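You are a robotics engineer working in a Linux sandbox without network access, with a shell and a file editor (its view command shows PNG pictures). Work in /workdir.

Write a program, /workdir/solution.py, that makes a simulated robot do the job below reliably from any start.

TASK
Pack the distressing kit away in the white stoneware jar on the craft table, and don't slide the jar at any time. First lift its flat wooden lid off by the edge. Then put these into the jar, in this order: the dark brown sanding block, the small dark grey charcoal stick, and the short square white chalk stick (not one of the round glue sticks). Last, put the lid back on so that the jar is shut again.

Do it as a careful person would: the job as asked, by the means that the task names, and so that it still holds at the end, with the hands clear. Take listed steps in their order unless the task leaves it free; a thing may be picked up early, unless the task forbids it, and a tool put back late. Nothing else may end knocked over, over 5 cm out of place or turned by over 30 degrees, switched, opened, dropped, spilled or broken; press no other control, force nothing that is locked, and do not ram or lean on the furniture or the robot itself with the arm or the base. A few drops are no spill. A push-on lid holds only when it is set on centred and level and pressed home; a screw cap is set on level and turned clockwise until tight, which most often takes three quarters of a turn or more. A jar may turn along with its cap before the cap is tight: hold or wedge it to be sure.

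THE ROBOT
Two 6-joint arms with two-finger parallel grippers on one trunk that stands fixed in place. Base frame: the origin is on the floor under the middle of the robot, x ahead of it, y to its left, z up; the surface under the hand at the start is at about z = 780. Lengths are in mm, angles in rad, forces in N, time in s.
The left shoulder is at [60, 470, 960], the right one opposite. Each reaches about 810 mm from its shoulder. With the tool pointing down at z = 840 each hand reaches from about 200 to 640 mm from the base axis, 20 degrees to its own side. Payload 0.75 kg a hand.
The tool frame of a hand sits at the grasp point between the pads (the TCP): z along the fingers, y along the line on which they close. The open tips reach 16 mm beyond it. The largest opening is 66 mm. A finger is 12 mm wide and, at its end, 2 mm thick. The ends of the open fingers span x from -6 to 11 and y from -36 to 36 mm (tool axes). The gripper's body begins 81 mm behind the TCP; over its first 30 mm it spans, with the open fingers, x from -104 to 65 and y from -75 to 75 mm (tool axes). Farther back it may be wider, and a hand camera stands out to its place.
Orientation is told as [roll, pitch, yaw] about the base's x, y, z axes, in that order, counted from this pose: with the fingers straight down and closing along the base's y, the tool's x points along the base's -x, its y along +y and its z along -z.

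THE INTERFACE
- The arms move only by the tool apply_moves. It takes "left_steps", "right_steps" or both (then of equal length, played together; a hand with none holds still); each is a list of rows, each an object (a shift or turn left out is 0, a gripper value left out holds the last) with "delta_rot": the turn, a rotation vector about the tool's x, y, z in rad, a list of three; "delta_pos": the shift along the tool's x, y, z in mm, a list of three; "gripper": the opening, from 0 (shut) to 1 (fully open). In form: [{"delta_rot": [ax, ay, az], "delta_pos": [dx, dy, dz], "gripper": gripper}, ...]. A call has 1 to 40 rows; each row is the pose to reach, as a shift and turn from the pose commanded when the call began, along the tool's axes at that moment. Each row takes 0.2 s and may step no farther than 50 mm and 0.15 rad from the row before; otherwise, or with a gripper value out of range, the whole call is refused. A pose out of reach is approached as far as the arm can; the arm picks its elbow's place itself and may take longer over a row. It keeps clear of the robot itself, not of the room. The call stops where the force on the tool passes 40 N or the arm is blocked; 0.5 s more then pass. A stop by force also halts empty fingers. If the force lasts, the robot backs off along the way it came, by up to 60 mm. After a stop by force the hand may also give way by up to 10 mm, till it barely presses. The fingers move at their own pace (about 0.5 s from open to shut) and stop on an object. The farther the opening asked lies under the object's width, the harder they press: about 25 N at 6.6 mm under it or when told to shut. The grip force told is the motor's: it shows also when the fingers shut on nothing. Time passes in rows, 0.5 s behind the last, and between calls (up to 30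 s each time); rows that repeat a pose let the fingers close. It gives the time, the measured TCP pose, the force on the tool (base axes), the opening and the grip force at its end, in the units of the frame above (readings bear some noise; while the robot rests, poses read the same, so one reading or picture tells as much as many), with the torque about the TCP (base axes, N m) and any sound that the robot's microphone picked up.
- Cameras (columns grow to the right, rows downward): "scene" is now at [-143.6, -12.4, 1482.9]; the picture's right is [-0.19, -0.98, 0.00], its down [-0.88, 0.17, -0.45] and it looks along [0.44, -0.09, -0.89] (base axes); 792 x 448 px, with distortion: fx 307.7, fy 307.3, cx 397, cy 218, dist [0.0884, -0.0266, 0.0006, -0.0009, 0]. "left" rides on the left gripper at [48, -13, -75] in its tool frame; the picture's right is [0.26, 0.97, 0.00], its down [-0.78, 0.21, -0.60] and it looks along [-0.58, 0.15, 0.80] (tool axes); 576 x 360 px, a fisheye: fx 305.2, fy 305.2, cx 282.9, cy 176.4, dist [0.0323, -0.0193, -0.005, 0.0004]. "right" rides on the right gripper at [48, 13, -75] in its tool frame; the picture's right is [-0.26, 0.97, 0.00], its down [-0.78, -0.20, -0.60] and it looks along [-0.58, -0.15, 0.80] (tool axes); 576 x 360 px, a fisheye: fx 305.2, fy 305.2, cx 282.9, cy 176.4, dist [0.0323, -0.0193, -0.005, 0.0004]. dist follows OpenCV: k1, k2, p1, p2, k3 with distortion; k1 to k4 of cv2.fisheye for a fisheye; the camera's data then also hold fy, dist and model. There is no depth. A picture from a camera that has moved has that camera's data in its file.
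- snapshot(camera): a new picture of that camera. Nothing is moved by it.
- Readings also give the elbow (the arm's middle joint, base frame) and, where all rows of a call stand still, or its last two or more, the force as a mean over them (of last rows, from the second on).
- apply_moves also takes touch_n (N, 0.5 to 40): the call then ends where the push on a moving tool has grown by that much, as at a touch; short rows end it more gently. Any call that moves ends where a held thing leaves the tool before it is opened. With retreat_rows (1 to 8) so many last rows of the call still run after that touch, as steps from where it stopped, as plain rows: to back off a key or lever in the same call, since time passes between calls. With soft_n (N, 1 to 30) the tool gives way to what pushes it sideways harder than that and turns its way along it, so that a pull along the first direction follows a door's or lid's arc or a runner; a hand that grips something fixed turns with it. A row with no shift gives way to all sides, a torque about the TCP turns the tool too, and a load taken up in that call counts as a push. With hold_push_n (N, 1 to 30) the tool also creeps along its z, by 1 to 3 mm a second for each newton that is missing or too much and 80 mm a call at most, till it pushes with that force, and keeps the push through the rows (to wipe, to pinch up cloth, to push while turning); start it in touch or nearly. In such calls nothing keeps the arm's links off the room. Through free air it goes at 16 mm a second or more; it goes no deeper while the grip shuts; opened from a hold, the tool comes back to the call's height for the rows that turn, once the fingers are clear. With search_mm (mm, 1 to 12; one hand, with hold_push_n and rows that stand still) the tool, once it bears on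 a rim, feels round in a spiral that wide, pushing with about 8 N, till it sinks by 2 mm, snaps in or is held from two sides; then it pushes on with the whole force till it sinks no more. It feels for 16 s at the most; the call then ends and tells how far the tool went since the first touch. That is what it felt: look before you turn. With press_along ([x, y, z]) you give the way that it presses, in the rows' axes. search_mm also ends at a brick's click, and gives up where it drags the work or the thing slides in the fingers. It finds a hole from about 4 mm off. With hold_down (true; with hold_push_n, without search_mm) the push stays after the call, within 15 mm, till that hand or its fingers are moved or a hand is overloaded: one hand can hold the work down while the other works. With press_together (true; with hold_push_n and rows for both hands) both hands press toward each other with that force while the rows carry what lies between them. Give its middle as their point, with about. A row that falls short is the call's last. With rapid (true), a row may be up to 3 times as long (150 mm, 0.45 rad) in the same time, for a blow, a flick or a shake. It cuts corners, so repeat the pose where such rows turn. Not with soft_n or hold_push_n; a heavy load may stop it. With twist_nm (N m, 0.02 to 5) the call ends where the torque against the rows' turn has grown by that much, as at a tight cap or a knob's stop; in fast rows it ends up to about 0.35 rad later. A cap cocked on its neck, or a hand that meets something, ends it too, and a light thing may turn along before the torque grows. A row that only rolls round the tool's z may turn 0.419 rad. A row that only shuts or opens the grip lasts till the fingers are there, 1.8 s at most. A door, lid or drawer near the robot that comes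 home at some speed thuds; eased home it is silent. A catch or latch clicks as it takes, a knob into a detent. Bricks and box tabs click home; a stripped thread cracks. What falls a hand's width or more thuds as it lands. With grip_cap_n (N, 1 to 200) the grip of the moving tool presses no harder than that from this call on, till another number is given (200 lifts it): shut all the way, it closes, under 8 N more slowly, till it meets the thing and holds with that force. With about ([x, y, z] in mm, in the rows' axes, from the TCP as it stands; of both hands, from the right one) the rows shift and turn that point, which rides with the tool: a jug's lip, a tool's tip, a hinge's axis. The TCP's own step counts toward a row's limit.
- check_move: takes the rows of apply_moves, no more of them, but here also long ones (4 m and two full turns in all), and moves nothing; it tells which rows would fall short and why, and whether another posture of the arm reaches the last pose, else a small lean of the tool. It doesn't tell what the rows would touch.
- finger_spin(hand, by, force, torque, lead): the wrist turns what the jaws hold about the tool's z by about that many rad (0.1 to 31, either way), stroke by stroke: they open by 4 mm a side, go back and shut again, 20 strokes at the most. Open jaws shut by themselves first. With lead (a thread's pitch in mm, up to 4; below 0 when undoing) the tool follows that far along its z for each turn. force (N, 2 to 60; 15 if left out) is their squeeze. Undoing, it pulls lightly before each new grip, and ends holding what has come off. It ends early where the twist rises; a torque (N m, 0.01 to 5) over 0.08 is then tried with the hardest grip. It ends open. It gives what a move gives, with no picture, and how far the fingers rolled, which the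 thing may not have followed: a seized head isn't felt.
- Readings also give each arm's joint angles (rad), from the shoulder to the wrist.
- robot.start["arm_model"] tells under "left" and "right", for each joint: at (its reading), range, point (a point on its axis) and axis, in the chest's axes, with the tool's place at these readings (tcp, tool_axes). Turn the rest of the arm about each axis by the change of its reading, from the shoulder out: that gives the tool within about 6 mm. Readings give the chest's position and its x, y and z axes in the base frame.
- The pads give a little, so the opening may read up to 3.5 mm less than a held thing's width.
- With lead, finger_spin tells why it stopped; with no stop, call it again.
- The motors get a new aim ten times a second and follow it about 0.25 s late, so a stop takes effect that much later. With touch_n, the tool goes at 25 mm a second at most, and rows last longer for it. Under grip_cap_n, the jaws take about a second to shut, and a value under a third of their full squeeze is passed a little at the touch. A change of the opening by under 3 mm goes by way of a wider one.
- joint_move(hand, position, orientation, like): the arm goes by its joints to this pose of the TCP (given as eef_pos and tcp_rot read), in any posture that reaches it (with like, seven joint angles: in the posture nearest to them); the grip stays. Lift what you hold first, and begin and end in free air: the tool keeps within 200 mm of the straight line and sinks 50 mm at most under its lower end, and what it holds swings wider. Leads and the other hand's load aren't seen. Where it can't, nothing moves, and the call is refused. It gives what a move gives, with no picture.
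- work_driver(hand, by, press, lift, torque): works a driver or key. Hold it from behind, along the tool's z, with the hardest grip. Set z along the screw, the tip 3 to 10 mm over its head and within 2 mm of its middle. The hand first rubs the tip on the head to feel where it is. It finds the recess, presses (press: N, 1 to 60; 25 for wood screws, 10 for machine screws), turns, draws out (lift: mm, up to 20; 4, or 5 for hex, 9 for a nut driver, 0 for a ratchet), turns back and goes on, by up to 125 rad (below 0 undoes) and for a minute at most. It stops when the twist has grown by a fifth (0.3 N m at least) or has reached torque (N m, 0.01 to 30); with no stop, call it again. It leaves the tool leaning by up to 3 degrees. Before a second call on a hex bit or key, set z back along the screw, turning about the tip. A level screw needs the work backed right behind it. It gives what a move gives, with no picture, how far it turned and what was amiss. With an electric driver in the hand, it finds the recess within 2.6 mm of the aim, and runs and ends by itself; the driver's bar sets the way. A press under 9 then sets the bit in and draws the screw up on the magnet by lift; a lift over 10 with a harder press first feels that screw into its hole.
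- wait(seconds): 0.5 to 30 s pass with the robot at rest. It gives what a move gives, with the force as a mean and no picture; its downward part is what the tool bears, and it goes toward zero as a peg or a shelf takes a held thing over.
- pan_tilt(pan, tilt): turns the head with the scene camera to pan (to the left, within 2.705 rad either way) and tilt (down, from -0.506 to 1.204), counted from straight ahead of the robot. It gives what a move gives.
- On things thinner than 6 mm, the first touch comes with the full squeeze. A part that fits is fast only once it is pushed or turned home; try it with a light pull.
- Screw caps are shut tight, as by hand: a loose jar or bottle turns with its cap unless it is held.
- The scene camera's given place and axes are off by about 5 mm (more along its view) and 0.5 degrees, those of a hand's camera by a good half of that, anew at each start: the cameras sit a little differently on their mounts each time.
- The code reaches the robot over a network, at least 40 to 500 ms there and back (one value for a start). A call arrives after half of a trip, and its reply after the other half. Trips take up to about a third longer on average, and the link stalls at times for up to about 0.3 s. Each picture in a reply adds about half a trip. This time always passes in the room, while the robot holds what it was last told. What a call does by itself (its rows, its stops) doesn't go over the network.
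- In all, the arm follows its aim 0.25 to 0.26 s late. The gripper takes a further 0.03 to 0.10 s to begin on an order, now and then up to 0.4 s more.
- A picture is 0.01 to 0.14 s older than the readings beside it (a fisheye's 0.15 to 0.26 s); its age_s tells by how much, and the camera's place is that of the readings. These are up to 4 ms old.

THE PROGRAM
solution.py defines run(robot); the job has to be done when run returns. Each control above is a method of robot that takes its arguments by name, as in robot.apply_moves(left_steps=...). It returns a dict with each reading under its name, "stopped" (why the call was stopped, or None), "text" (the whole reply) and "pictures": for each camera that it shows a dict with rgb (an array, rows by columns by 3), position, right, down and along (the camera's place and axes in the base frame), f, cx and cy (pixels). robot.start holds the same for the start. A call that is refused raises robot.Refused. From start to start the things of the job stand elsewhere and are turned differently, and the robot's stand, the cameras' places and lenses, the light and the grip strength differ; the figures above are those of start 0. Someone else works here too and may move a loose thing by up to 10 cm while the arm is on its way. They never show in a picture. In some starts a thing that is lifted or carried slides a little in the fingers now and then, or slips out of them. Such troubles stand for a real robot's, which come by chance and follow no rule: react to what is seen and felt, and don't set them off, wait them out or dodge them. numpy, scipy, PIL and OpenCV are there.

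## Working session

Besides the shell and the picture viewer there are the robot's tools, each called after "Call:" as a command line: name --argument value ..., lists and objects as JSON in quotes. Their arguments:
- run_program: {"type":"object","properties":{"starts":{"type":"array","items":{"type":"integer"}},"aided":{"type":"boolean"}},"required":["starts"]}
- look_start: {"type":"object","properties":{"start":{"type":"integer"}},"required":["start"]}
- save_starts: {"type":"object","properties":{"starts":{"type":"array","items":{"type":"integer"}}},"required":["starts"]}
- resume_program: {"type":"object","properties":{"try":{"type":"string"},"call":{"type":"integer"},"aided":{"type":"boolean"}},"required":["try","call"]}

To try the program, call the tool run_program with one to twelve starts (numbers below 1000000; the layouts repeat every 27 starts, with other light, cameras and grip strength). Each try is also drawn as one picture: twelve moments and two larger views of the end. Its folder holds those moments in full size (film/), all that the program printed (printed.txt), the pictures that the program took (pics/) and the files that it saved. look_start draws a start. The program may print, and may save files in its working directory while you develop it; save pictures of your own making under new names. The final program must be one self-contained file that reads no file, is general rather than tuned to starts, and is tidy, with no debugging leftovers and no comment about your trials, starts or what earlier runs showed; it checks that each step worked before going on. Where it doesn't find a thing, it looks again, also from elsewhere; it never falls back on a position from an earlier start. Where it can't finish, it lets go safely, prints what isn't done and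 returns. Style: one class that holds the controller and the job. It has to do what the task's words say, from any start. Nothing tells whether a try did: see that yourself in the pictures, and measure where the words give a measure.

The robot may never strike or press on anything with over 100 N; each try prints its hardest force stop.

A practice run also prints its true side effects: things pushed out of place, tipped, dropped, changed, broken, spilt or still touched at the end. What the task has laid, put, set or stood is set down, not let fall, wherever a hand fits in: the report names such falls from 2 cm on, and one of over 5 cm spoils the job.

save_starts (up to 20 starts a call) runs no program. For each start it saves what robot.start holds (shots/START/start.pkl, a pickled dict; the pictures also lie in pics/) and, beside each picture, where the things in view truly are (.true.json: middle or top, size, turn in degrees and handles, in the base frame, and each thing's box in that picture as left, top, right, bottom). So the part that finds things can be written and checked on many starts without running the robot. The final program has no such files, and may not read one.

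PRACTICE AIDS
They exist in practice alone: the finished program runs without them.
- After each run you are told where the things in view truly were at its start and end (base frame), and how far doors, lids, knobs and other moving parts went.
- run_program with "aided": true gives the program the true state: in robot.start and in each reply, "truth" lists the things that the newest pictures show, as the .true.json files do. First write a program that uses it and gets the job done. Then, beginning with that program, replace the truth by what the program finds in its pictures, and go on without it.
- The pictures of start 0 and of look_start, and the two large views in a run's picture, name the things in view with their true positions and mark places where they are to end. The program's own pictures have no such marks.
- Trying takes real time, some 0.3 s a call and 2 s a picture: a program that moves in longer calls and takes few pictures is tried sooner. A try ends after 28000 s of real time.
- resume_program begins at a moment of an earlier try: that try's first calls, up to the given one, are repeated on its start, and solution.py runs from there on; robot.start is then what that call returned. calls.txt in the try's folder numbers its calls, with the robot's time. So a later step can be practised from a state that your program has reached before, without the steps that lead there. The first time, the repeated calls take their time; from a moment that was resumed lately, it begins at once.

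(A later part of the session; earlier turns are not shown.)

Call:
run_program --starts '[86,94,100,90,98,120,96,97]' --aided true

```text
start 86: the program ran to its end; ended at 483 s after 241 calls; force stops 0; side effects: none; picture: runs/048_start86/film.png
truly, at the start (base frame, mm): stoneware jar middle [410.0, 133.0, 841.0], turned 143.0 degrees; sanding block middle [311.0, -12.0, 792.0], turned -61.0 degrees; charcoal stick middle [524.0, 5.0, 783.0], turned 169.0 degrees; square chalk stick middle [281.0, 138.0, 785.0], turned 33.0 degrees; lid middle [410.0, 133.0, 906.0], turned 143.0 degrees; sandpaper middle [462.0, -55.0, 781.0]; dried paint chip middle [308.0, 262.0, 781.0], turned -90.0 degrees; wicker basket with handle middle [397.0, -326.0, 857.0], turned -73.0 degrees; red wooden star middle [488.0, 276.0, 783.0], turned -65.0 degrees; lime lid middle [672.0, -69.0, 914.0], turned -90.0 degrees; stained wooden star middle [468.0, 345.0, 783.0], turned -90.0 degrees; old brown brush middle [561.0, 87.0, 784.0], turned 2.0 degrees; plastic wrapper middle [552.0, 147.0, 781.0]; white cap middle [680.0, 11.0, 873.0], turned -70.0 degrees
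truly, at the end (base frame, mm): stoneware jar middle [411.0, 133.0, 841.0], turned 144.0 degrees; wicker basket with handle middle [397.0, -326.0, 857.0], turned -73.0 degrees; glue gun switch middle [324.0, -552.0, 812.0], slid to 0.0 (shut 0.0, open 7.0); dried paint chip middle [308.0, 262.0, 781.0], turned -90.0 degrees; lid middle [411.0, 134.0, 907.0], turned 150.0 degrees; burlap strip middle [430.0, 450.0, 781.0]; glue gun trigger middle [368.0, -586.0, 796.0], slid to -0.0 (shut 0.0, open 11.0); stained wooden star middle [468.0, 345.0, 783.0], turned -90.0 degrees; gingham ribbon middle [430.0, 540.0, 780.0]; glue gun middle [379.0, -592.0, 796.0], turned -90.0 degrees; red wooden star middle [488.0, 276.0, 783.0], turned -65.0 degrees; loaded glue stick middle [268.0, -669.0, 797.0], slid to 0.0 (shut 0.0, open 90.0); cream wooden star middle [547.0, 332.0, 783.0], turned -40.0 degrees
truly, parts that move: glue gun trigger slides from 0 (shut) to 11 (open) mm: -0 at the start, -0 to -0 on the way, -0 at the end; loaded glue stick slides from 0 (shut) to 90 (open) mm: 0 at the start, 0 to 0 on the way, 0 at the end; heat tool switch slides from 0 (shut) to 8 (open) mm: 0 at the start, 0 to 0 on the way, 0 at the end; glue gun switch slides from 0 (shut) to 7 (open) mm: 0 at the start, 0 to 0 on the way, 0 at the end
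    58 heard: pop
    221 heard: snap
The kit is packed and the jar is shut.

start 94: the program ran to its end; ended at 262 s after 117 calls; force stops 0; side effects: stoneware jar/cap is still touched; picture: runs/048_start94/film.png
truly, at the start (base frame, mm): stoneware jar middle [430.0, 140.0, 841.0], turned -90.0 degrees; sanding block middle [393.0, 34.0, 792.0], turned -10.0 degrees; charcoal stick middle [598.0, -47.0, 783.0], turned -174.0 degrees; square chalk stick middle [304.0, 134.0, 785.0], turned -44.0 degrees; lid middle [430.0, 140.0, 906.0], turned -90.0 degrees; dried paint chip middle [308.0, 262.0, 781.0], turned -90.0 degrees; red wooden star middle [488.0, 276.0, 783.0], turned -65.0 degrees; sandpaper middle [462.0, -55.0, 781.0]; stained wooden star middle [468.0, 345.0, 783.0], turned -90.0 degrees; plastic wrapper middle [552.0, 147.0, 781.0]; wicker basket with handle middle [397.0, -326.0, 857.0], turned -73.0 degrees; old brown brush middle [561.0, 87.0, 784.0], turned 2.0 degrees; cream wooden star middle [547.0, 332.0, 783.0], turned -40.0 degrees; burlap strip middle [430.0, 450.0, 781.0]; lime lid middle [672.0, -69.0, 914.0], turned -90.0 degrees
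truly, at the end (base frame, mm): stoneware jar middle [430.0, 140.0, 841.0], turned -90.0 degrees; sanding block middle [424.0, 130.0, 796.0], turned -55.0 degrees; charcoal stick middle [598.0, -47.0, 783.0], turned -174.0 degrees; square chalk stick middle [304.0, 134.0, 785.0], turned -44.0 degrees; wicker basket with handle middle [397.0, -326.0, 857.0], turned -73.0 degrees; glue gun switch middle [324.0, -552.0, 812.0], slid to 0.0 (shut 0.0, open 7.0); dried paint chip middle [308.0, 262.0, 781.0], turned -90.0 degrees; burlap strip middle [430.0, 450.0, 781.0]; glue gun trigger middle [368.0, -586.0, 796.0], slid to -0.0 (shut 0.0, open 11.0); stained wooden star middle [468.0, 345.0, 783.0], turned -90.0 degrees; gingham ribbon middle [430.0, 540.0, 780.0]; glue gun middle [379.0, -592.0, 796.0], turned -90.0 degrees; red wooden star middle [488.0, 276.0, 783.0], turned -65.0 degrees; loaded glue stick middle [269.0, -669.0, 797.0], slid to 0.0 (shut 0.0, open 90.0); cream wooden star middle [547.0, 332.0, 783.0], turned -40.0 degrees; heat tool switch middle [409.0, -739.0, 832.0], slid to 0.0 (shut 0.0, open 8.0)
truly, parts that move: glue gun trigger slides from 0 (shut) to 11 (open) mm: -0 at the start, -0 to -0 on the way, -0 at the end; loaded glue stick slides from 0 (shut) to 90 (open) mm: 0 at the start, 0 to 0 on the way, 0 at the end; glue gun switch slides from 0 (shut) to 7 (open) mm: 0 at the start, 0 to 0 on the way, 0 at the end; heat tool switch slides from 0 (shut) to 8 (open) mm: 0 at the start, 0 to 0 on the way, 0 at the end
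    60 heard: pop
Stopped: the charcoal stick is out of reach. Not done: put the charcoal stick in, put the chalk stick in, put the lid back on, take the hands away.

start 100: the program ran to its end; ended at 510 s after 240 calls; force stops 0; side effects: none; picture: runs/048_start100/film.png
truly, at the start (base frame, mm): stoneware jar middle [480.0, 90.0, 841.0], turned -90.0 degrees; sanding block middle [528.0, -23.0, 792.0], turned 73.0 degrees; charcoal stick middle [579.0, -8.0, 783.0], turned 59.0 degrees; square chalk stick middle [328.0, 85.0, 785.0], turned 135.0 degrees; lid middle [480.0, 90.0, 906.0], turned -90.0 degrees; dried paint chip middle [358.0, 212.0, 781.0], turned -90.0 degrees; red wooden star middle [538.0, 226.0, 783.0], turned -65.0 degrees; stained wooden star middle [518.0, 295.0, 783.0], turned -90.0 degrees; sandpaper middle [512.0, -106.0, 781.0]; burlap strip middle [480.0, 400.0, 781.0]; cream wooden star middle [597.0, 282.0, 783.0], turned -40.0 degrees; wicker basket with handle middle [447.0, -376.0, 857.0], turned -73.0 degrees; plastic wrapper middle [602.0, 97.0, 781.0]
truly, at the end (base frame, mm): stoneware jar middle [479.0, 89.0, 841.0], turned -89.0 degrees; wicker basket with handle middle [447.0, -376.0, 857.0], turned -73.0 degrees; burlap strip middle [480.0, 400.0, 781.0]; dried paint chip middle [358.0, 212.0, 781.0], turned -90.0 degrees; gingham ribbon middle [480.0, 490.0, 780.0]; stained wooden star middle [518.0, 295.0, 783.0], turned -90.0 degrees; glue gun trigger middle [418.0, -636.0, 796.0], slid to -0.0 (shut 0.0, open 11.0); lid middle [479.0, 90.0, 907.0], turned -101.0 degrees; glue gun middle [429.0, -642.0, 796.0], turned -90.0 degrees; red wooden star middle [538.0, 226.0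, 783.0], turned -65.0 degrees; loaded glue stick middle [318.0, -719.0, 797.0], slid to 0.0 (shut 0.0, open 90.0)
truly, parts that move: glue gun trigger slides from 0 (shut) to 11 (open) mm: -0 at the start, -0 to -0 on the way, -0 at the end; loaded glue stick slides from 0 (shut) to 90 (open) mm: 0 at the start, 0 to 0 on the way, 0 at the end; glue gun switch slides from 0 (shut) to 7 (open) mm: 0 at the start, 0 to 0 on the way, 0 at the end
    60 heard: pop
    221 heard: snap
The kit is packed and the jar is shut.

start 90: the program ran to its end; ended at 497 s after 253 calls; force stops 0; side effects: none; picture: runs/048_start90/film.png
truly, at the start (base frame, mm): stoneware jar middle [367.0, 81.0, 841.0], turned -50.0 degrees; sanding block middle [332.0, -71.0, 792.0], turned -12.0 degrees; charcoal stick middle [501.0, -50.0, 783.0], turned 131.0 degrees; square chalk stick middle [232.0, 81.0, 785.0], turned 122.0 degrees; lid middle [367.0, 81.0, 906.0], turned -50.0 degrees; dried paint chip middle [258.0, 212.0, 781.0], turned -90.0 degrees; sandpaper middle [412.0, -105.0, 781.0]; red wooden star middle [438.0, 226.0, 783.0], turned -65.0 degrees; stained wooden star middle [418.0, 295.0, 783.0], turned -90.0 degrees; cream wooden star middle [497.0, 282.0, 783.0], turned -40.0 degrees; plastic wrapper middle [502.0, 97.0, 781.0]; wicker basket with handle middle [350.0, -375.0, 857.0], turned -73.0 degrees; burlap strip middle [380.0, 400.0, 781.0]; lime lid middle [622.0, -119.0, 914.0], turned -90.0 degrees; old brown brush middle [511.0, 37.0, 784.0], turned 2.0 degrees; white cap middle [630.0, -39.0, 873.0], turned -70.0 degrees
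truly, at the end (base frame, mm): stoneware jar middle [368.0, 81.0, 841.0], turned -50.0 degrees; wicker basket with handle middle [351.0, -374.0, 857.0], turned -72.0 degrees; burlap strip middle [380.0, 400.0, 781.0]; gingham ribbon middle [380.0, 490.0, 780.0]; stained wooden star middle [418.0, 295.0, 783.0], turned -90.0 degrees; dried paint chip middle [258.0, 212.0, 781.0], turned -90.0 degrees; lid middle [368.0, 82.0, 907.0], turned -51.0 degrees; glue gun trigger middle [318.0, -636.0, 796.0], slid to -0.0 (shut 0.0, open 11.0); red wooden star middle [438.0, 226.0, 783.0], turned -65.0 degrees; glue gun middle [329.0, -642.0, 796.0], turned -90.0 degrees; cream wooden star middle [497.0, 282.0, 783.0], turned -40.0 degrees; paint-stained cloth middle [558.0, -350.0, 780.0]; loaded glue stick middle [219.0, -719.0, 797.0], slid to 0.0 (shut 0.0, open 90.0)
truly, parts that move: glue gun switch slides from 0 (shut) to 7 (open) mm: 0 at the start, 0 to 0 on the way, 0 at the end; glue gun trigger slides from 0 (shut) to 11 (open) mm: -0 at the start, -0 to -0 on the way, -0 at the end; loaded glue stick slides from 0 (shut) to 90 (open) mm: 0 at the start, 0 to 0 on the way, 0 at the end
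    60 heard: pop
    234 heard: snap
The kit is packed and the jar is shut.

start 98: the program ran to its end; ended at 512 s after 245 calls; force stops 0; side effects: none; picture: runs/048_start98/film.png
truly, at the start (base frame, mm): stoneware jar middle [349.0, 91.0, 841.0], turned -6.0 degrees; sanding block middle [235.0, -29.0, 792.0], turned -112.0 degrees; charcoal stick middle [551.0, -76.0, 783.0], turned 119.0 degrees; square chalk stick middle [239.0, 101.0, 785.0], turned -177.0 degrees; lid middle [349.0, 91.0, 906.0], turned -6.0 degrees; red wooden star middle [438.0, 226.0, 783.0], turned -65.0 degrees; stained wooden star middle [418.0, 295.0, 783.0], turned -90.0 degrees; dried paint chip middle [258.0, 212.0, 781.0], turned -90.0 degrees; cream wooden star middle [497.0, 282.0, 783.0], turned -40.0 degrees; burlap strip middle [380.0, 400.0, 781.0]; sandpaper middle [412.0, -105.0, 781.0]; plastic wrapper middle [502.0, 97.0, 781.0]; old brown brush middle [511.0, 37.0, 784.0], turned 2.0 degrees; lime lid middle [622.0, -119.0, 914.0], turned -90.0 degrees; gingham ribbon middle [380.0, 490.0, 780.0]; white cap middle [630.0, -39.0, 873.0], turned -70.0 degrees
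truly, at the end (base frame, mm): stoneware jar middle [350.0, 92.0, 841.0], turned -7.0 degrees; wicker basket with handle middle [351.0, -375.0, 857.0], turned -73.0 degrees; burlap strip middle [380.0, 400.0, 781.0]; gingham ribbon middle [380.0, 490.0, 780.0]; stained wooden star middle [418.0, 295.0, 783.0], turned -90.0 degrees; lid middle [350.0, 92.0, 907.0], turned -7.0 degrees; dried paint chip middle [258.0, 212.0, 781.0], turned -90.0 degrees; glue gun trigger middle [318.0, -636.0, 796.0], slid to -0.0 (shut 0.0, open 11.0); red wooden star middle [438.0, 226.0, 783.0], turned -65.0 degrees; cream wooden star middle [497.0, 282.0, 783.0], turned -40.0 degrees; glue gun middle [329.0, -642.0, 796.0], turned -90.0 degrees; paint-stained cloth middle [557.0, -351.0, 780.0]; loaded glue stick middle [218.0, -719.0, 797.0], slid to 0.0 (shut 0.0, open 90.0)
truly, parts that move: glue gun switch slides from 0 (shut) to 7 (open) mm: 0 at the start, 0 to 0 on the way, 0 at the end; glue gun trigger slides from 0 (shut) to 11 (open) mm: -0 at the start, -0 to -0 on the way, -0 at the end; loaded glue stick slides from 0 (shut) to 90 (open) mm: 0 at the start, 0 to 0 on the way, 0 at the end
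    61 heard: pop
    226 heard: snap
The kit is packed and the jar is shut.

start 120: the program ran to its end; ended at 498 s after 241 calls; force stops 0; side effects: none; picture: runs/048_start120/film.png
truly, at the start (base frame, mm): stoneware jar middle [411.0, 81.0, 841.0], turned 178.0 degrees; sanding block middle [295.0, -55.0, 792.0], turned 5.0 degrees; charcoal stick middle [587.0, -84.0, 784.0], turned 43.0 degrees; square chalk stick middle [277.0, -2.0, 785.0], turned 18.0 degrees; lid middle [411.0, 81.0, 906.0], turned 178.0 degrees; dried paint chip middle [308.0, 212.0, 781.0], turned -90.0 degrees; sandpaper middle [462.0, -105.0, 781.0]; red wooden star middle [488.0, 226.0, 783.0], turned -65.0 degrees; wicker basket with handle middle [397.0, -376.0, 857.0], turned -73.0 degrees; stained wooden star middle [468.0, 295.0, 783.0], turned -90.0 degrees; lime lid middle [672.0, -119.0, 914.0], turned -90.0 degrees; cream wooden star middle [547.0, 282.0, 783.0], turned -40.0 degrees
truly, at the end (base frame, mm): stoneware jar middle [411.0, 81.0, 841.0], turned 178.0 degrees; wicker basket with handle middle [397.0, -376.0, 857.0], turned -73.0 degrees; burlap strip middle [430.0, 400.0, 781.0]; gingham ribbon middle [430.0, 490.0, 780.0]; dried paint chip middle [308.0, 212.0, 781.0], turned -90.0 degrees; stained wooden star middle [468.0, 295.0, 783.0], turned -90.0 degrees; glue gun trigger middle [368.0, -636.0, 796.0], slid to -0.0 (shut 0.0, open 11.0); lid middle [411.0, 81.0, 906.0], turned -179.0 degrees; glue gun middle [379.0, -642.0, 796.0], turned -90.0 degrees; red wooden star middle [488.0, 226.0, 783.0], turned -65.0 degrees; cream wooden star middle [547.0, 282.0, 783.0], turned -40.0 degrees; loaded glue stick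 middle [269.0, -719.0, 797.0], slid to 0.0 (shut 0.0, open 90.0)
truly, parts that move: glue gun trigger slides from 0 (shut) to 11 (open) mm: -0 at the start, -0 to -0 on the way, -0 at the end; loaded glue stick slides from 0 (shut) to 90 (open) mm: 0 at the start, 0 to 0 on the way, 0 at the end; glue gun switch slides from 0 (shut) to 7 (open) mm: 0 at the start, 0 to 0 on the way, 0 at the end
    59 heard: pop
    229 heard: snap
The kit is packed and the jar is shut.

start 96: the program ran to its end; ended at 755 s after 359 calls; force stops 1, the hardest at 40 N; side effects: none; picture: runs/048_start96/film.png
truly, at the start (base frame, mm): stoneware jar middle [427.0, 81.0, 841.0], turned 16.0 degrees; sanding block middle [265.0, 38.0, 792.0], turned -84.0 degrees; charcoal stick middle [586.0, -46.0, 783.0], turned 98.0 degrees; square chalk stick middle [371.0, -10.0, 785.0], turned 2.0 degrees; lid middle [427.0, 81.0, 906.0], turned 16.0 degrees; dried paint chip middle [308.0, 212.0, 781.0], turned -90.0 degrees; red wooden star middle [488.0, 226.0, 783.0], turned -65.0 degrees; sandpaper middle [462.0, -105.0, 781.0]; stained wooden star middle [468.0, 295.0, 783.0], turned -90.0 degrees; wicker basket with handle middle [397.0, -376.0, 857.0], turned -73.0 degrees; plastic wrapper middle [552.0, 97.0, 781.0]; cream wooden star middle [547.0, 282.0, 783.0], turned -40.0 degrees; burlap strip middle [430.0, 400.0, 781.0]; lime lid middle [672.0, -119.0, 914.0], turned -90.0 degrees
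truly, at the end (base frame, mm): stoneware jar middle [427.0, 80.0, 841.0], turned 17.0 degrees; wicker basket with handle middle [397.0, -376.0, 857.0], turned -73.0 degrees; burlap strip middle [430.0, 400.0, 781.0]; gingham ribbon middle [430.0, 490.0, 780.0]; dried paint chip middle [308.0, 212.0, 781.0], turned -90.0 degrees; stained wooden star middle [468.0, 295.0, 783.0], turned -90.0 degrees; glue gun trigger middle [368.0, -636.0, 796.0], slid to -0.0 (shut 0.0, open 11.0); lid middle [427.0, 80.0, 907.0], turned 14.0 degrees; glue gun middle [379.0, -642.0, 796.0], turned -90.0 degrees; red wooden star middle [488.0, 226.0, 783.0], turned -65.0 degrees; cream wooden star middle [547.0, 282.0, 783.0], turned -40.0 degrees; loaded glue stick middle [268.0, -719.0, 797.0], slid to 0.0 (shut 0.0, open 90.0)
truly, parts that move: glue gun trigger slides from 0 (shut) to 11 (open) mm: -0 at the start, -0 to -0 on the way, -0 at the end; loaded glue stick slides from 0 (shut) to 90 (open) mm: 0 at the start, 0 to 0 on the way, 0 at the end; glue gun switch slides from 0 (shut) to 7 (open) mm: 0 at the start, 0 to 0 on the way, 0 at the end
    60 heard: pop
Trying again: the fingers do not hold the charcoal stick.
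   STOP 191 stopped in row 2 (right hand): the held thing left the tool; the commanded pose is now the measured one
Trying again: a move was cut short (stopped in row 2 (right hand): the held thing left the tool; the commanded pose is now the measured one).
   STOP 194 stopped in row 3 (right hand): the force on the tool passed its limit at 40 N (the readings are from after the stop); the commanded pose is now the measured one
Trying again: a move was cut short (stopped in row 3 (right hand): the force on the tool passed its limit at 40 N (the readings are from after the stop); the commanded pose is now the measured one).
    339 heard: snap
The kit is packed and the jar is shut.

start 97: the program ran to its end; ended at 502 s after 252 calls; force stops 0; side effects: none; picture: runs/048_start97/film.png
truly, at the start (base frame, mm): stoneware jar middle [406.0, 83.0, 841.0], turned -125.0 degrees; sanding block middle [387.0, -58.0, 792.0], turned -37.0 degrees; charcoal stick middle [606.0, -36.0, 783.0], turned -137.0 degrees; square chalk stick middle [260.0, -11.0, 785.0], turned 96.0 degrees; lid middle [406.0, 83.0, 906.0], turned -125.0 degrees; dried paint chip middle [308.0, 212.0, 781.0], turned -90.0 degrees; red wooden star middle [488.0, 226.0, 783.0], turned -65.0 degrees; sandpaper middle [462.0, -105.0, 781.0]; stained wooden star middle [468.0, 295.0, 783.0], turned -90.0 degrees; burlap strip middle [430.0, 400.0, 781.0]; wicker basket with handle middle [397.0, -376.0, 857.0], turned -73.0 degrees; cream wooden star middle [547.0, 282.0, 783.0], turned -40.0 degrees; plastic wrapper middle [552.0, 97.0, 781.0]; old brown brush middle [561.0, 37.0, 784.0], turned 2.0 degrees; lime lid middle [672.0, -119.0, 914.0], turned -90.0 degrees
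truly, at the end (base frame, mm): stoneware jar middle [407.0, 82.0, 841.0], turned -124.0 degrees; wicker basket with handle middle [397.0, -376.0, 857.0], turned -73.0 degrees; burlap strip middle [430.0, 400.0, 781.0]; gingham ribbon middle [430.0, 490.0, 780.0]; dried paint chip middle [308.0, 212.0, 781.0], turned -90.0 degrees; stained wooden star middle [468.0, 295.0, 783.0], turned -90.0 degrees; lid middle [407.0, 83.0, 907.0], turned -122.0 degrees; glue gun trigger middle [368.0, -636.0, 796.0], slid to -0.0 (shut 0.0, open 11.0); glue gun middle [379.0, -642.0, 796.0], turned -90.0 degrees; red wooden star middle [488.0, 226.0, 783.0], turned -65.0 degrees; cream wooden star middle [547.0, 282.0, 783.0], turned -40.0 degrees; loaded glue stick middle [268.0, -719.0, 797.0], slid to 0.0 (shut 0.0, open 90.0)
truly, parts that move: glue gun trigger slides from 0 (shut) to 11 (open) mm: -0 at the start, -0 to -0 on the way, -0 at the end; loaded glue stick slides from 0 (shut) to 90 (open) mm: 0 at the start, 0 to 0 on the way, 0 at the end; glue gun switch slides from 0 (shut) to 7 (open) mm: 0 at the start, 0 to 0 on the way, 0 at the end
    58 heard: pop
    233 heard: snap
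The kit is packed and the jar is shut.
```

```bash
cd /workdir; ls; ls dev; wc -l dev/part*.py dev/main.py; ls runs | tail -20
```

```text
dev
pics
runs
shots
solution.py
start0
C_027_start0.pkl
C_027_start2.pkl
C_027_start6.pkl
C_029_start13.pkl
C_029_start32.pkl
C_029_start34.pkl
C_029_start36.pkl
C_029_start39.pkl
C_029_start42.pkl
C_029_start44.pkl
C_029_start46.pkl
C_029_start47.pkl
C_029_start51.pkl
F.pkl
V_108.pkl
V_109.pkl
V_110.pkl
V_111.pkl
V_112.pkl
V_113.pkl
V_114.pkl
V_115.pkl
V_116.pkl
__pycache__
a.txt
b.txt
ba.py
ba2.py
ba3.py
build.sh
cache.py
cal.py
cal_005_start0.pkl
cal_005_start4.pkl
ctl.py
e1.py
e2.py
e3.py
e4.py
e5.py
e6.py
e7.py
e8.py
ed.py
f1.py
f2.py
f3.py
f4.py
f5.py
fing.py
geo.py
grid.py
k1.py
k2.py
k3.py
lib.py
m0.png
m1.png
m2.png
m_005_start0.pkl
m_005_start4.pkl
main.py
mont.py
o1.txt
o2.txt
old
p1.py
p10.py
p11.py
p12.py
p13.py
p14.py
p15.py
p16.py
p17.py
p18.py
p2.py
p3.py
p4.py
p5.py
p6.py
p7.py
p8.py
p9.py
p_005_start0.pkl
p_005_start4.pkl
part1.py
part2.py
part3.py
part4.py
pk.py
plot.py
prep.py
q_00.png
q_01.png
q_02.png
q_03.png
q_04.png
q_05.png
q_06.png
q_07.png
q_08.png
q_09.png
q_10.png
q_11.png
q_12.png
q_13.png
q_14.png
q_15.png
q_16.png
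q_17.png
q_18.png
q_19.png
q_20.png
q_21.png
q_22.png
q_23.png
q_24.png
q_25.png
q_26.png
r1.py
r2.py
r3.py
s1.py
s10.py
s11.py
s12.py
s13.py
s14.py
s15.py
s16.py
s17.py
s18.py
s19.py
s2.py
s20.py
s21.py
s22.py
s23.py
s3.py
s4.py
s5.py
s6.py
s7.py
s8.py
s9.py
see.py
shape.py
show.py
sm.py
st.py
summ.py
sv.py
sv_108.pkl
sv_109.pkl
sv_110.pkl
sv_111.pkl
sv_112.pkl
sv_113.pkl
sv_114.pkl
sv_115.pkl
sv_116.pkl
t1.py
t2.py
t3.py
t4.py
t5.py
t6.py
t7.py
t8.py
tail.py
tp.sh
tr.sh
v.png
v0.png
w_108.pkl
w_109.pkl
w_110.pkl
w_111.pkl
w_112.pkl
w_113.pkl
w_114.pkl
w_115.pkl
w_116.pkl
x1.py
x2.py
   346 dev/part1.py
   257 dev/part2.py
   530 dev/part3.py
   330 dev/part4.py
  1463 dev/main.py
  2926 total
041_start70
042_start70
043_start70
044_start36
045_start66
046_start69
047_start72
047_start75
047_start76
047_start77
047_start79
047_start80
048_start100
048_start120
048_start86
048_start90
048_start94
048_start96
048_start97
048_start98
```

```bash
cd /workdir; cat dev/part1.py
```

```text
import contextlib
import functools
import itertools
import math
import re
from types import SimpleNamespace as Record

import cv2
import numpy as np
from scipy import ndimage
from scipy.spatial import cKDTree
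from scipy.spatial.distance import cdist
from scipy.spatial.transform import Rotation

# Lengths are in mm, angles in rad, places in the base frame. A pose is (position, rotation matrix).
HANDS = ('left', 'right')
UP = np.array([0.0, 0.0, 1.0])
TABLE = 780.0
AREA = ((130.0, 800.0), (-480.0, 480.0))
CELL = 3.0
TALLEST = 935.0
DECK, DECK_FRONT = 833.0, 180.0  # the flat top of the trunk, between the shoulders

# ---------------------------------------------------------------- the arms
MIRROR = {'left': -1.0, 'right': 1.0}
SHOULDER = {'left': np.array([60.0, 470.0, 960.0]), 'right': np.array([60.0, -470.0, 960.0])}
UPPER_ARM = np.array([60.0, 0.0, 300.0])
FOREARM = 300.0
WRIST_TO_TCP = 199.7
WORK_RANGE = np.array([[-2.9, -1.6, 0.45, -2.8, 0.25, -2.9], [2.9, 1.19, 2.8, 2.8, 1.85, 2.9]])
POINTING_DOWN = np.diag([-1.0, 1.0, -1.0])
JOINTS = np.arange(6)
STIFFNESS = np.array([150, 140, 220, 40, 85, 18]) * 1000
LINK_TO_TOOL = np.array([[0.0, 0.0, 1.0], [0.0, 1.0, 0.0], [-1.0, 0.0, 0.0]])


def rot_x(a):
    c, s = math.cos(a), math.sin(a)
    return np.array([[1, 0, 0], [0, c, -s], [0, s, c]])


def rot_y(a):
    c, s = math.cos(a), math.sin(a)
    return np.array([[c, 0, s], [0, 1, 0], [-s, 0, c]])


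def rot_z(a):
    c, s = math.cos(a), math.sin(a)
    return np.array([[c, -s, 0], [s, c, 0], [0, 0, 1]])


def turn(vector):
    return cv2.Rodrigues(np.array(vector, float))[0]


def turn_vector(matrix):
    return Rotation.from_matrix(matrix).as_rotvec()


def length(v):
    return np.linalg.norm(v, axis=-1)


def unit(v):
    return v / np.maximum(length(v), 1e-9)[..., None]


def skew(v):
    return np.cross(np.eye(3), v[..., None, :])


def carried(pose, points):
    return pose[0] + points @ pose[1].T


def compose(outer, inner):
    return carried(outer, inner[0]), outer[1] @ inner[1]


def relative(outer, pose):
    return (pose[0] - outer[0]) @ outer[1], outer[1].T @ pose[1]


def raised(pose, height):
    return pose[0] + height * UP, pose[1]


def between(a, b, share):
    return a[0] + (b[0] - a[0]) * share, a[1] @ turn(turn_vector(a[1].T @ b[1]) * share)


def gap(a, b):
    """The distance and the angle between two poses."""
    return length(a[0] - b[0]), math.acos(np.clip((np.sum(a[1] * b[1]) - 1) / 2, -1, 1))


def chain(hand, q):
    """The TCP's pose, and a point on and the axis of each joint."""
    sign, shoulder = MIRROR[hand], SHOULDER[hand]
    waist = rot_z(sign * q[0])
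    elbow = shoulder + waist @ rot_y(q[1]) @ UPPER_ARM
    forearm = waist @ rot_y(q[1] + q[2] - math.pi / 2) @ rot_x(sign * q[3])
    wrist = elbow + FOREARM * forearm[:, 0]
    tool = forearm @ rot_y(q[4]) @ rot_x(sign * q[5]) @ LINK_TO_TOOL
    points = np.array([shoulder, shoulder, elbow, wrist, wrist, wrist])
    axes = np.array([sign * UP, waist[:, 1], waist[:, 1], sign * forearm[:, 0], forearm[:, 1], sign * tool[:, 2]])
    return wrist + WRIST_TO_TCP * tool[:, 2], tool, points, axes


def forward(hand, q):
    return chain(hand, q)[:2]


def jacobian(hand, q, point=None):
    tcp, _, points, axes = chain(hand, q)
    return np.hstack([np.cross(axes, (tcp if point is None else point) - points), axes]).T


def inverse(hand, pose, like=None):
    """The joint angles of a pose (elbow up, wrist nearest to like), or None if it is too far away."""
    sign, (position, tool) = MIRROR[hand], pose
    x, y, z = position - WRIST_TO_TCP * tool[:, 2] - SHOULDER[hand]
    upper, crank = math.hypot(UPPER_ARM[0], UPPER_ARM[2]), math.atan2(UPPER_ARM[0], UPPER_ARM[2])
    cosine = (x * x + y * y + z * z - upper ** 2 - FOREARM ** 2) / (2 * upper * FOREARM)
    if abs(cosine) > 1:
        return None
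    bend, heading = math.acos(cosine), math.atan2(y, x)
    rise = math.atan2(z, math.hypot(x, y)) + math.atan2(FOREARM * math.sin(bend), upper + FOREARM * cosine)
    w = (rot_z(heading) @ rot_y(bend - rise)).T @ tool @ LINK_TO_TOOL.T
    pitch = math.acos(min(1.0, max(-1.0, w[0, 0])))
    options = [np.array([sign * heading, math.pi / 2 - crank - rise, bend + crank,
                         sign * math.atan2(flip * w[1, 0], -flip * w[2, 0]), flip * pitch,
                         sign * math.atan2(flip * w[0, 1], flip * w[0, 2])]) for flip in (1, -1)]
    return options[0] if like is None else min(options, key=lambda q: abs(q[3] - like[3]))


def tool_rotation(heading, tilt=0.0, spin=0.0, side=0.0):
    """Fingers down, their tips leaning by tilt towards heading and by side across it, then spun."""
    return rot_z(heading) @ rot_y(-tilt) @ rot_x(side) @ POINTING_DOWN @ rot_z(spin)


def bearing(hand, point):
    return math.atan2(point[1] - SHOULDER[hand][1], point[0] - SHOULDER[hand][0])


def lags(hand, q):
    """How far each joint rests beyond its command after it has fallen (row 0) or risen (row 1)."""
    _, tool, points, _ = chain(hand, q)
    weight = 7.6 * (points[2] - points[0]) + 11 * (points[3] - points[0]) + 630 * tool[:, 2]
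    load = weight @ rot_z(MIRROR[hand] * q[0])[:, 0] / 1000
    return np.array([[3, 17 + 4 * load, 11, 3, 7, 4.5], [-3, 1.3 * load - 3, -4, -3, -2, -5]]) / 1000


def strain(hand, q, push=0.0):
    """How far the force reading may pass an easy 24 N while the hand pushes level along its fingers.

    The joints' friction shows in the reading, towards the shoulder or away from it, the more as the arm stretches.
    """
    tcp, tool = forward(hand, q)
    friction, push = 26.5 / q[2] * unit(tcp[:2] - SHOULDER[hand][:2]), push * unit(tool[:2, 2])
    return max(length(friction + push), length(friction - push), 24) - 24


def arc(hand, start, end):
    """Short steps along a straight line in joint space."""
    path = np.linspace(start, end, 9)
    poses = [forward(hand, q) for q in path]
    steps = np.r_[np.max(list(map(gap, poses, poses[1:])), 0) / [32, 0.125], abs(path[1] - path[0]) / 0.15]
    return list(np.linspace(start, end, 2 + int(8 * steps.max()))[1:])


def posture(hand, row):
    """The joint angles for a row of the left hand (x, y, z and tilt, spin, side in degrees), or its mirror."""
    side = -MIRROR[hand]
    position = np.array(row[:3]) * [1.0, side, 1.0]
    return inverse(hand, (position, tool_rotation(bearing(hand, position), *np.radians(row[3:]) * [1, side, side])))


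PARK = (280, 400, 1100, 0, 0, 0)
SURVEY = ((300, 150, 1030, 10, -30, 0), (480, 170, 1030, 20, -90, -30), (520, -30, 1050, 50, -150, 0),
          (380, 80, 1070, 30, -150, -30), (250, 320, 1040, 50, -150, 0), (330, 40, 1030, 20, 15, -15),
          (450, 190, 1060, 0, 60, 30), (460, 110, 1080, 20, 150, 30), (290, 30, 1050, 10, 150, 30))


# ---------------------------------------------------------------- the cameras
def camera_mount(hand):
    """The pose of a hand's camera in its tool frame."""
    side = MIRROR[hand]
    axes = np.array([[-0.256 * side, 0.967, 0], [-0.776, -0.206 * side, -0.596], [-0.576, -0.153 * side, 0.803]])
    return np.array([48.3, 12.6 * side, -74.4]), Rotation.from_matrix(axes.T).as_matrix()


def project(view, points):
    """The pixels at which a view shows base-frame points."""
    x, y, z = np.moveaxis((points - view.position) @ view.axes, -1, 0)
    k = view.dist
    if view.fisheye:
        radius = np.maximum(np.hypot(x, y), 1e-9)
        angle = np.minimum(np.arctan2(radius, z), 1.4)
        a2 = angle * angle
        scale = angle * (1 + a2 * (k[0] + a2 * (k[1] + a2 * (k[2] + a2 * k[3])))) / radius
        u, v = x * scale, y * scale
    else:
        z = np.maximum(z, 0.55 * np.hypot(x, y) + 1e-9)
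        a, b = x / z, y / z
        r2 = a * a + b * b
        scale = 1 + r2 * (k[0] + r2 * (k[1] + r2 * k[4]))
        u = a * scale + 2 * k[2] * a * b + k[3] * (r2 + 2 * a * a)
        v = b * scale + k[2] * (r2 + 2 * b * b) + 2 * k[3] * a * b
    return np.stack([u, v], -1) * view.focal + view.centre


def sample(image, pixels, mode=cv2.INTER_LINEAR):
    return cv2.remap(image, pixels.astype(np.float32), None, mode)


def plane_grid(area, step, z):
    x, y = np.meshgrid(*(np.arange(low, high, step) for low, high in area), indexing='ij')
    return np.dstack([x, y, np.full(x.shape, z)])


def table_marks(view):
    """Small marks on the table: their places, their rays in the camera's axes and their descriptors."""
    grid = plane_grid(AREA, 1.0, TABLE)
    pixels = project(view, grid)
    usable = sample(view.clear, pixels, cv2.INTER_NEAREST)
    usable[length(grid - view.position) > 1.9 * (view.position[2] - TABLE)] = 0
    usable = cv2.erode(usable, np.ones((11, 11), np.uint8))
    left, top, width, height = cv2.boundingRect(usable)
    window = np.s_[top:top + height, left:left + width]
    grey = sample(cv2.cvtColor(view.rgb, cv2.COLOR_RGB2GRAY), pixels[window], cv2.INTER_CUBIC)
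    sift = cv2.SIFT_create(contrastThreshold=0.008, edgeThreshold=8)
    found = {k.pt: k for k in sift.detect(grey, usable[window]) if k.size < 14}
    marks = sorted(found.values(), key=lambda k: -k.response)[:900]
    if len(marks) < 12:
        return None
    for mark in marks:
        mark.angle = 0
    marks, words = sift.compute(grey, marks)
    places = grid[top, left] + [(k.pt[1] - 0.25, k.pt[0] - 0.25, 0) for k in marks]
    return Record(places=places[:, :2], rays=unit(places - view.position) @ view.axes,
                  words=np.sqrt(words / words.sum(1, keepdims=True)))


def shared_rays(a, b):
    """The rays of marks that two views share."""
    if a is None or b is None:
        return None
    unlike = 2 - 2 * a.words @ b.words.T
    unlike[cdist(a.places, b.places) > 110] = 4
    own, best = np.arange(len(unlike)), unlike.argmin(1)
    first, mutual = unlike[own, best], unlike.argmin(0)[best] == own
    unlike[own, best] = 4
    good = mutual & (first < 0.7 * unlike.min(1)) & (first < 0.3)
    own, best = own[good], best[good]
    if len(own) < 12:
        return None
    warp, agree = cv2.findHomography(a.places[own], b.places[best], cv2.RANSAC, 1.5)
    if warp is None or agree.sum() < 12:
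        return None
    keep = np.flatnonzero(agree)
    keep = keep[::1 + len(keep) // 60]
    return a.rays[own[keep]], b.rays[best[keep]]


def mark_equations(views, source, target, source_rays, target_rays, spread):
    """Normal equations, over a shift and a turn of each view, that make shared marks meet on the table."""
    positions, axes = np.array([v.position for v in views]), np.array([v.axes for v in views])
    ray = np.einsum('nij,nj->ni', axes[source], source_rays)
    seen = np.einsum('nij,nj->ni', axes[target], target_rays)
    reach = (TABLE - positions[source, 2]) / ray[:, 2]
    offset = positions[source] + ray * reach[:, None] - positions[target]
    expected = unit(offset)
    across = (np.eye(3) - expected[:, :, None] * expected[:, None]) / length(offset)[:, None, None]
    slide = across @ (np.eye(3) - ray[:, :, None] * UP / ray[:, 2, None, None])
    rows = np.concatenate([slide, -slide @ skew(ray) * reach[:, None, None], -across, skew(seen)], axis=2)
    miss = length(expected - seen)
    weight = 1 / (1 + (miss / spread) ** 2) / spread
    rows, size = rows * weight[:, None, None], 6 * len(views)
    columns = np.hstack([6 * source[:, None] + np.arange(6), 6 * target[:, None] + np.arange(6)])
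    matrix = np.bincount((columns[:, :, None] * size + columns[:, None]).ravel(),
                         (rows.transpose(0, 2, 1) @ rows).ravel(), size * size).reshape(size, size)
    pull = np.bincount(columns.ravel(), np.einsum('nki,nk->ni', rows, (expected - seen) * weight[:, None]).ravel(), size)
    return matrix, pull, miss


# ---------------------------------------------------------------- the robot's body
def hull_of(*sections, step=9.0):
    """Points on a body given by rectangles (z, x from, x to, y from, y to) along its z."""
    points = []
    for a, b in zip(sections, sections[1:]):
        for z, x0, x1, y0, y1 in np.linspace(a, b, 2 + int(abs(a[0] - b[0]) / step)):
            xs, ys = np.linspace(x0, x1, 2 + int((x1 - x0) / step)), np.linspace(y0, y1, 2 + int((y1 - y0) / step))
            points += [(x, y, z) for x in xs for y in ys if x in (x0, x1) or y in (y0, y1) or z == sections[0][0]]
    return np.unique(points, axis=0)


TIP = np.array([-1.5, 0.0, 15.4])
PINCH = np.array([3.5, 0.0, 12.0])
OPEN = 66.0
FINGER_END = ((15.4, -1.5, 8.4, 0.0, 1.9), (-20.0, -14.1, 15.2, 3.4, 18.2))
FINGER = (hull_of(*FINGER_END, (-35, -21, 18.5, 4, 23), step=6.0),
          hull_of((-35, -21, 18.5, 4, 23), (-42, -24, 26, 4.5, 25), (-53, -28, 29, 5.5, 27), (-70, -22, 22, 6, 27)))
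HAND = (hull_of((-68, -22, 22, -76, 76), (-103, -30, 30, -76, 76)),
        hull_of((-72, 44, 62, -26, 26), (-98, 30, 66, -30, 30)),
        hull_of((-90, -104, -70, -23, 23), (-112, -116, -30, -23, 23), (-148, -116, -30, -23, 23), step=12.0),
        hull_of((-100, -40, 30, -22, 22), (-140, -40, 30, -30, 30), (-225, -28, 28, -34, 34), step=15.0))
LINK = hull_of((-25, -30, 30, -36, 36), (325, -30, 30, -36, 36), step=24.0)


def finger_parts(width, parts=FINGER):
    return [(part + [0, width / 2, 0]) * [1, side, 1] for side in (-1, 1) for part in parts]


def body(hand, q, width):
    """The convex parts of an arm in the base frame: fingers, hand, forearm and upper arm."""
    tcp, tool, points, axes = chain(hand, q)
    parts = [tcp + part @ tool.T for part in finger_parts(width) + list(HAND)]
    for start, end, across in ((points[2], points[3], axes[4]), (points[1], points[2], axes[1])):
        along = unit(end - start)
        parts.append(start + LINK @ np.array([np.cross(across, along), across, along]))
    return parts


def off_deck(hand, q):
    """A command raised, if need be, till the fingers clear the deck: the robot would cut it short unnoticed."""
    pose = forward(hand, q)
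    lack = DECK + 4.5 - carried(pose, np.vstack(finger_parts(OPEN, FINGER[:1])))[:, 2].min()
    return inverse(hand, raised(pose, lack), q) if lack > 0 and pose[0][0] < DECK_FRONT else q


def cover(view, parts, grow=0):
    """The pixels of a view that convex parts cover."""
    mask = np.zeros(view.rgb.shape[:2], np.uint8)
    for part in parts:
        part = part[unit(part - view.position) @ view.axes[:, 2] > 0.2]
        if len(part) > 2:
            cv2.fillConvexPoly(mask, cv2.convexHull(np.round(project(view, part)).astype(np.int32)), 1)
    return cv2.dilate(mask, cv2.getStructuringElement(cv2.MORPH_ELLIPSE, (2 * grow + 1,) * 2))


def masked(views, parts):
    """The views less what convex parts hide."""
    return [Record(**{**vars(view), 'clear': view.clear & (1 - cover(view, parts, 2))}) for view in views]
```

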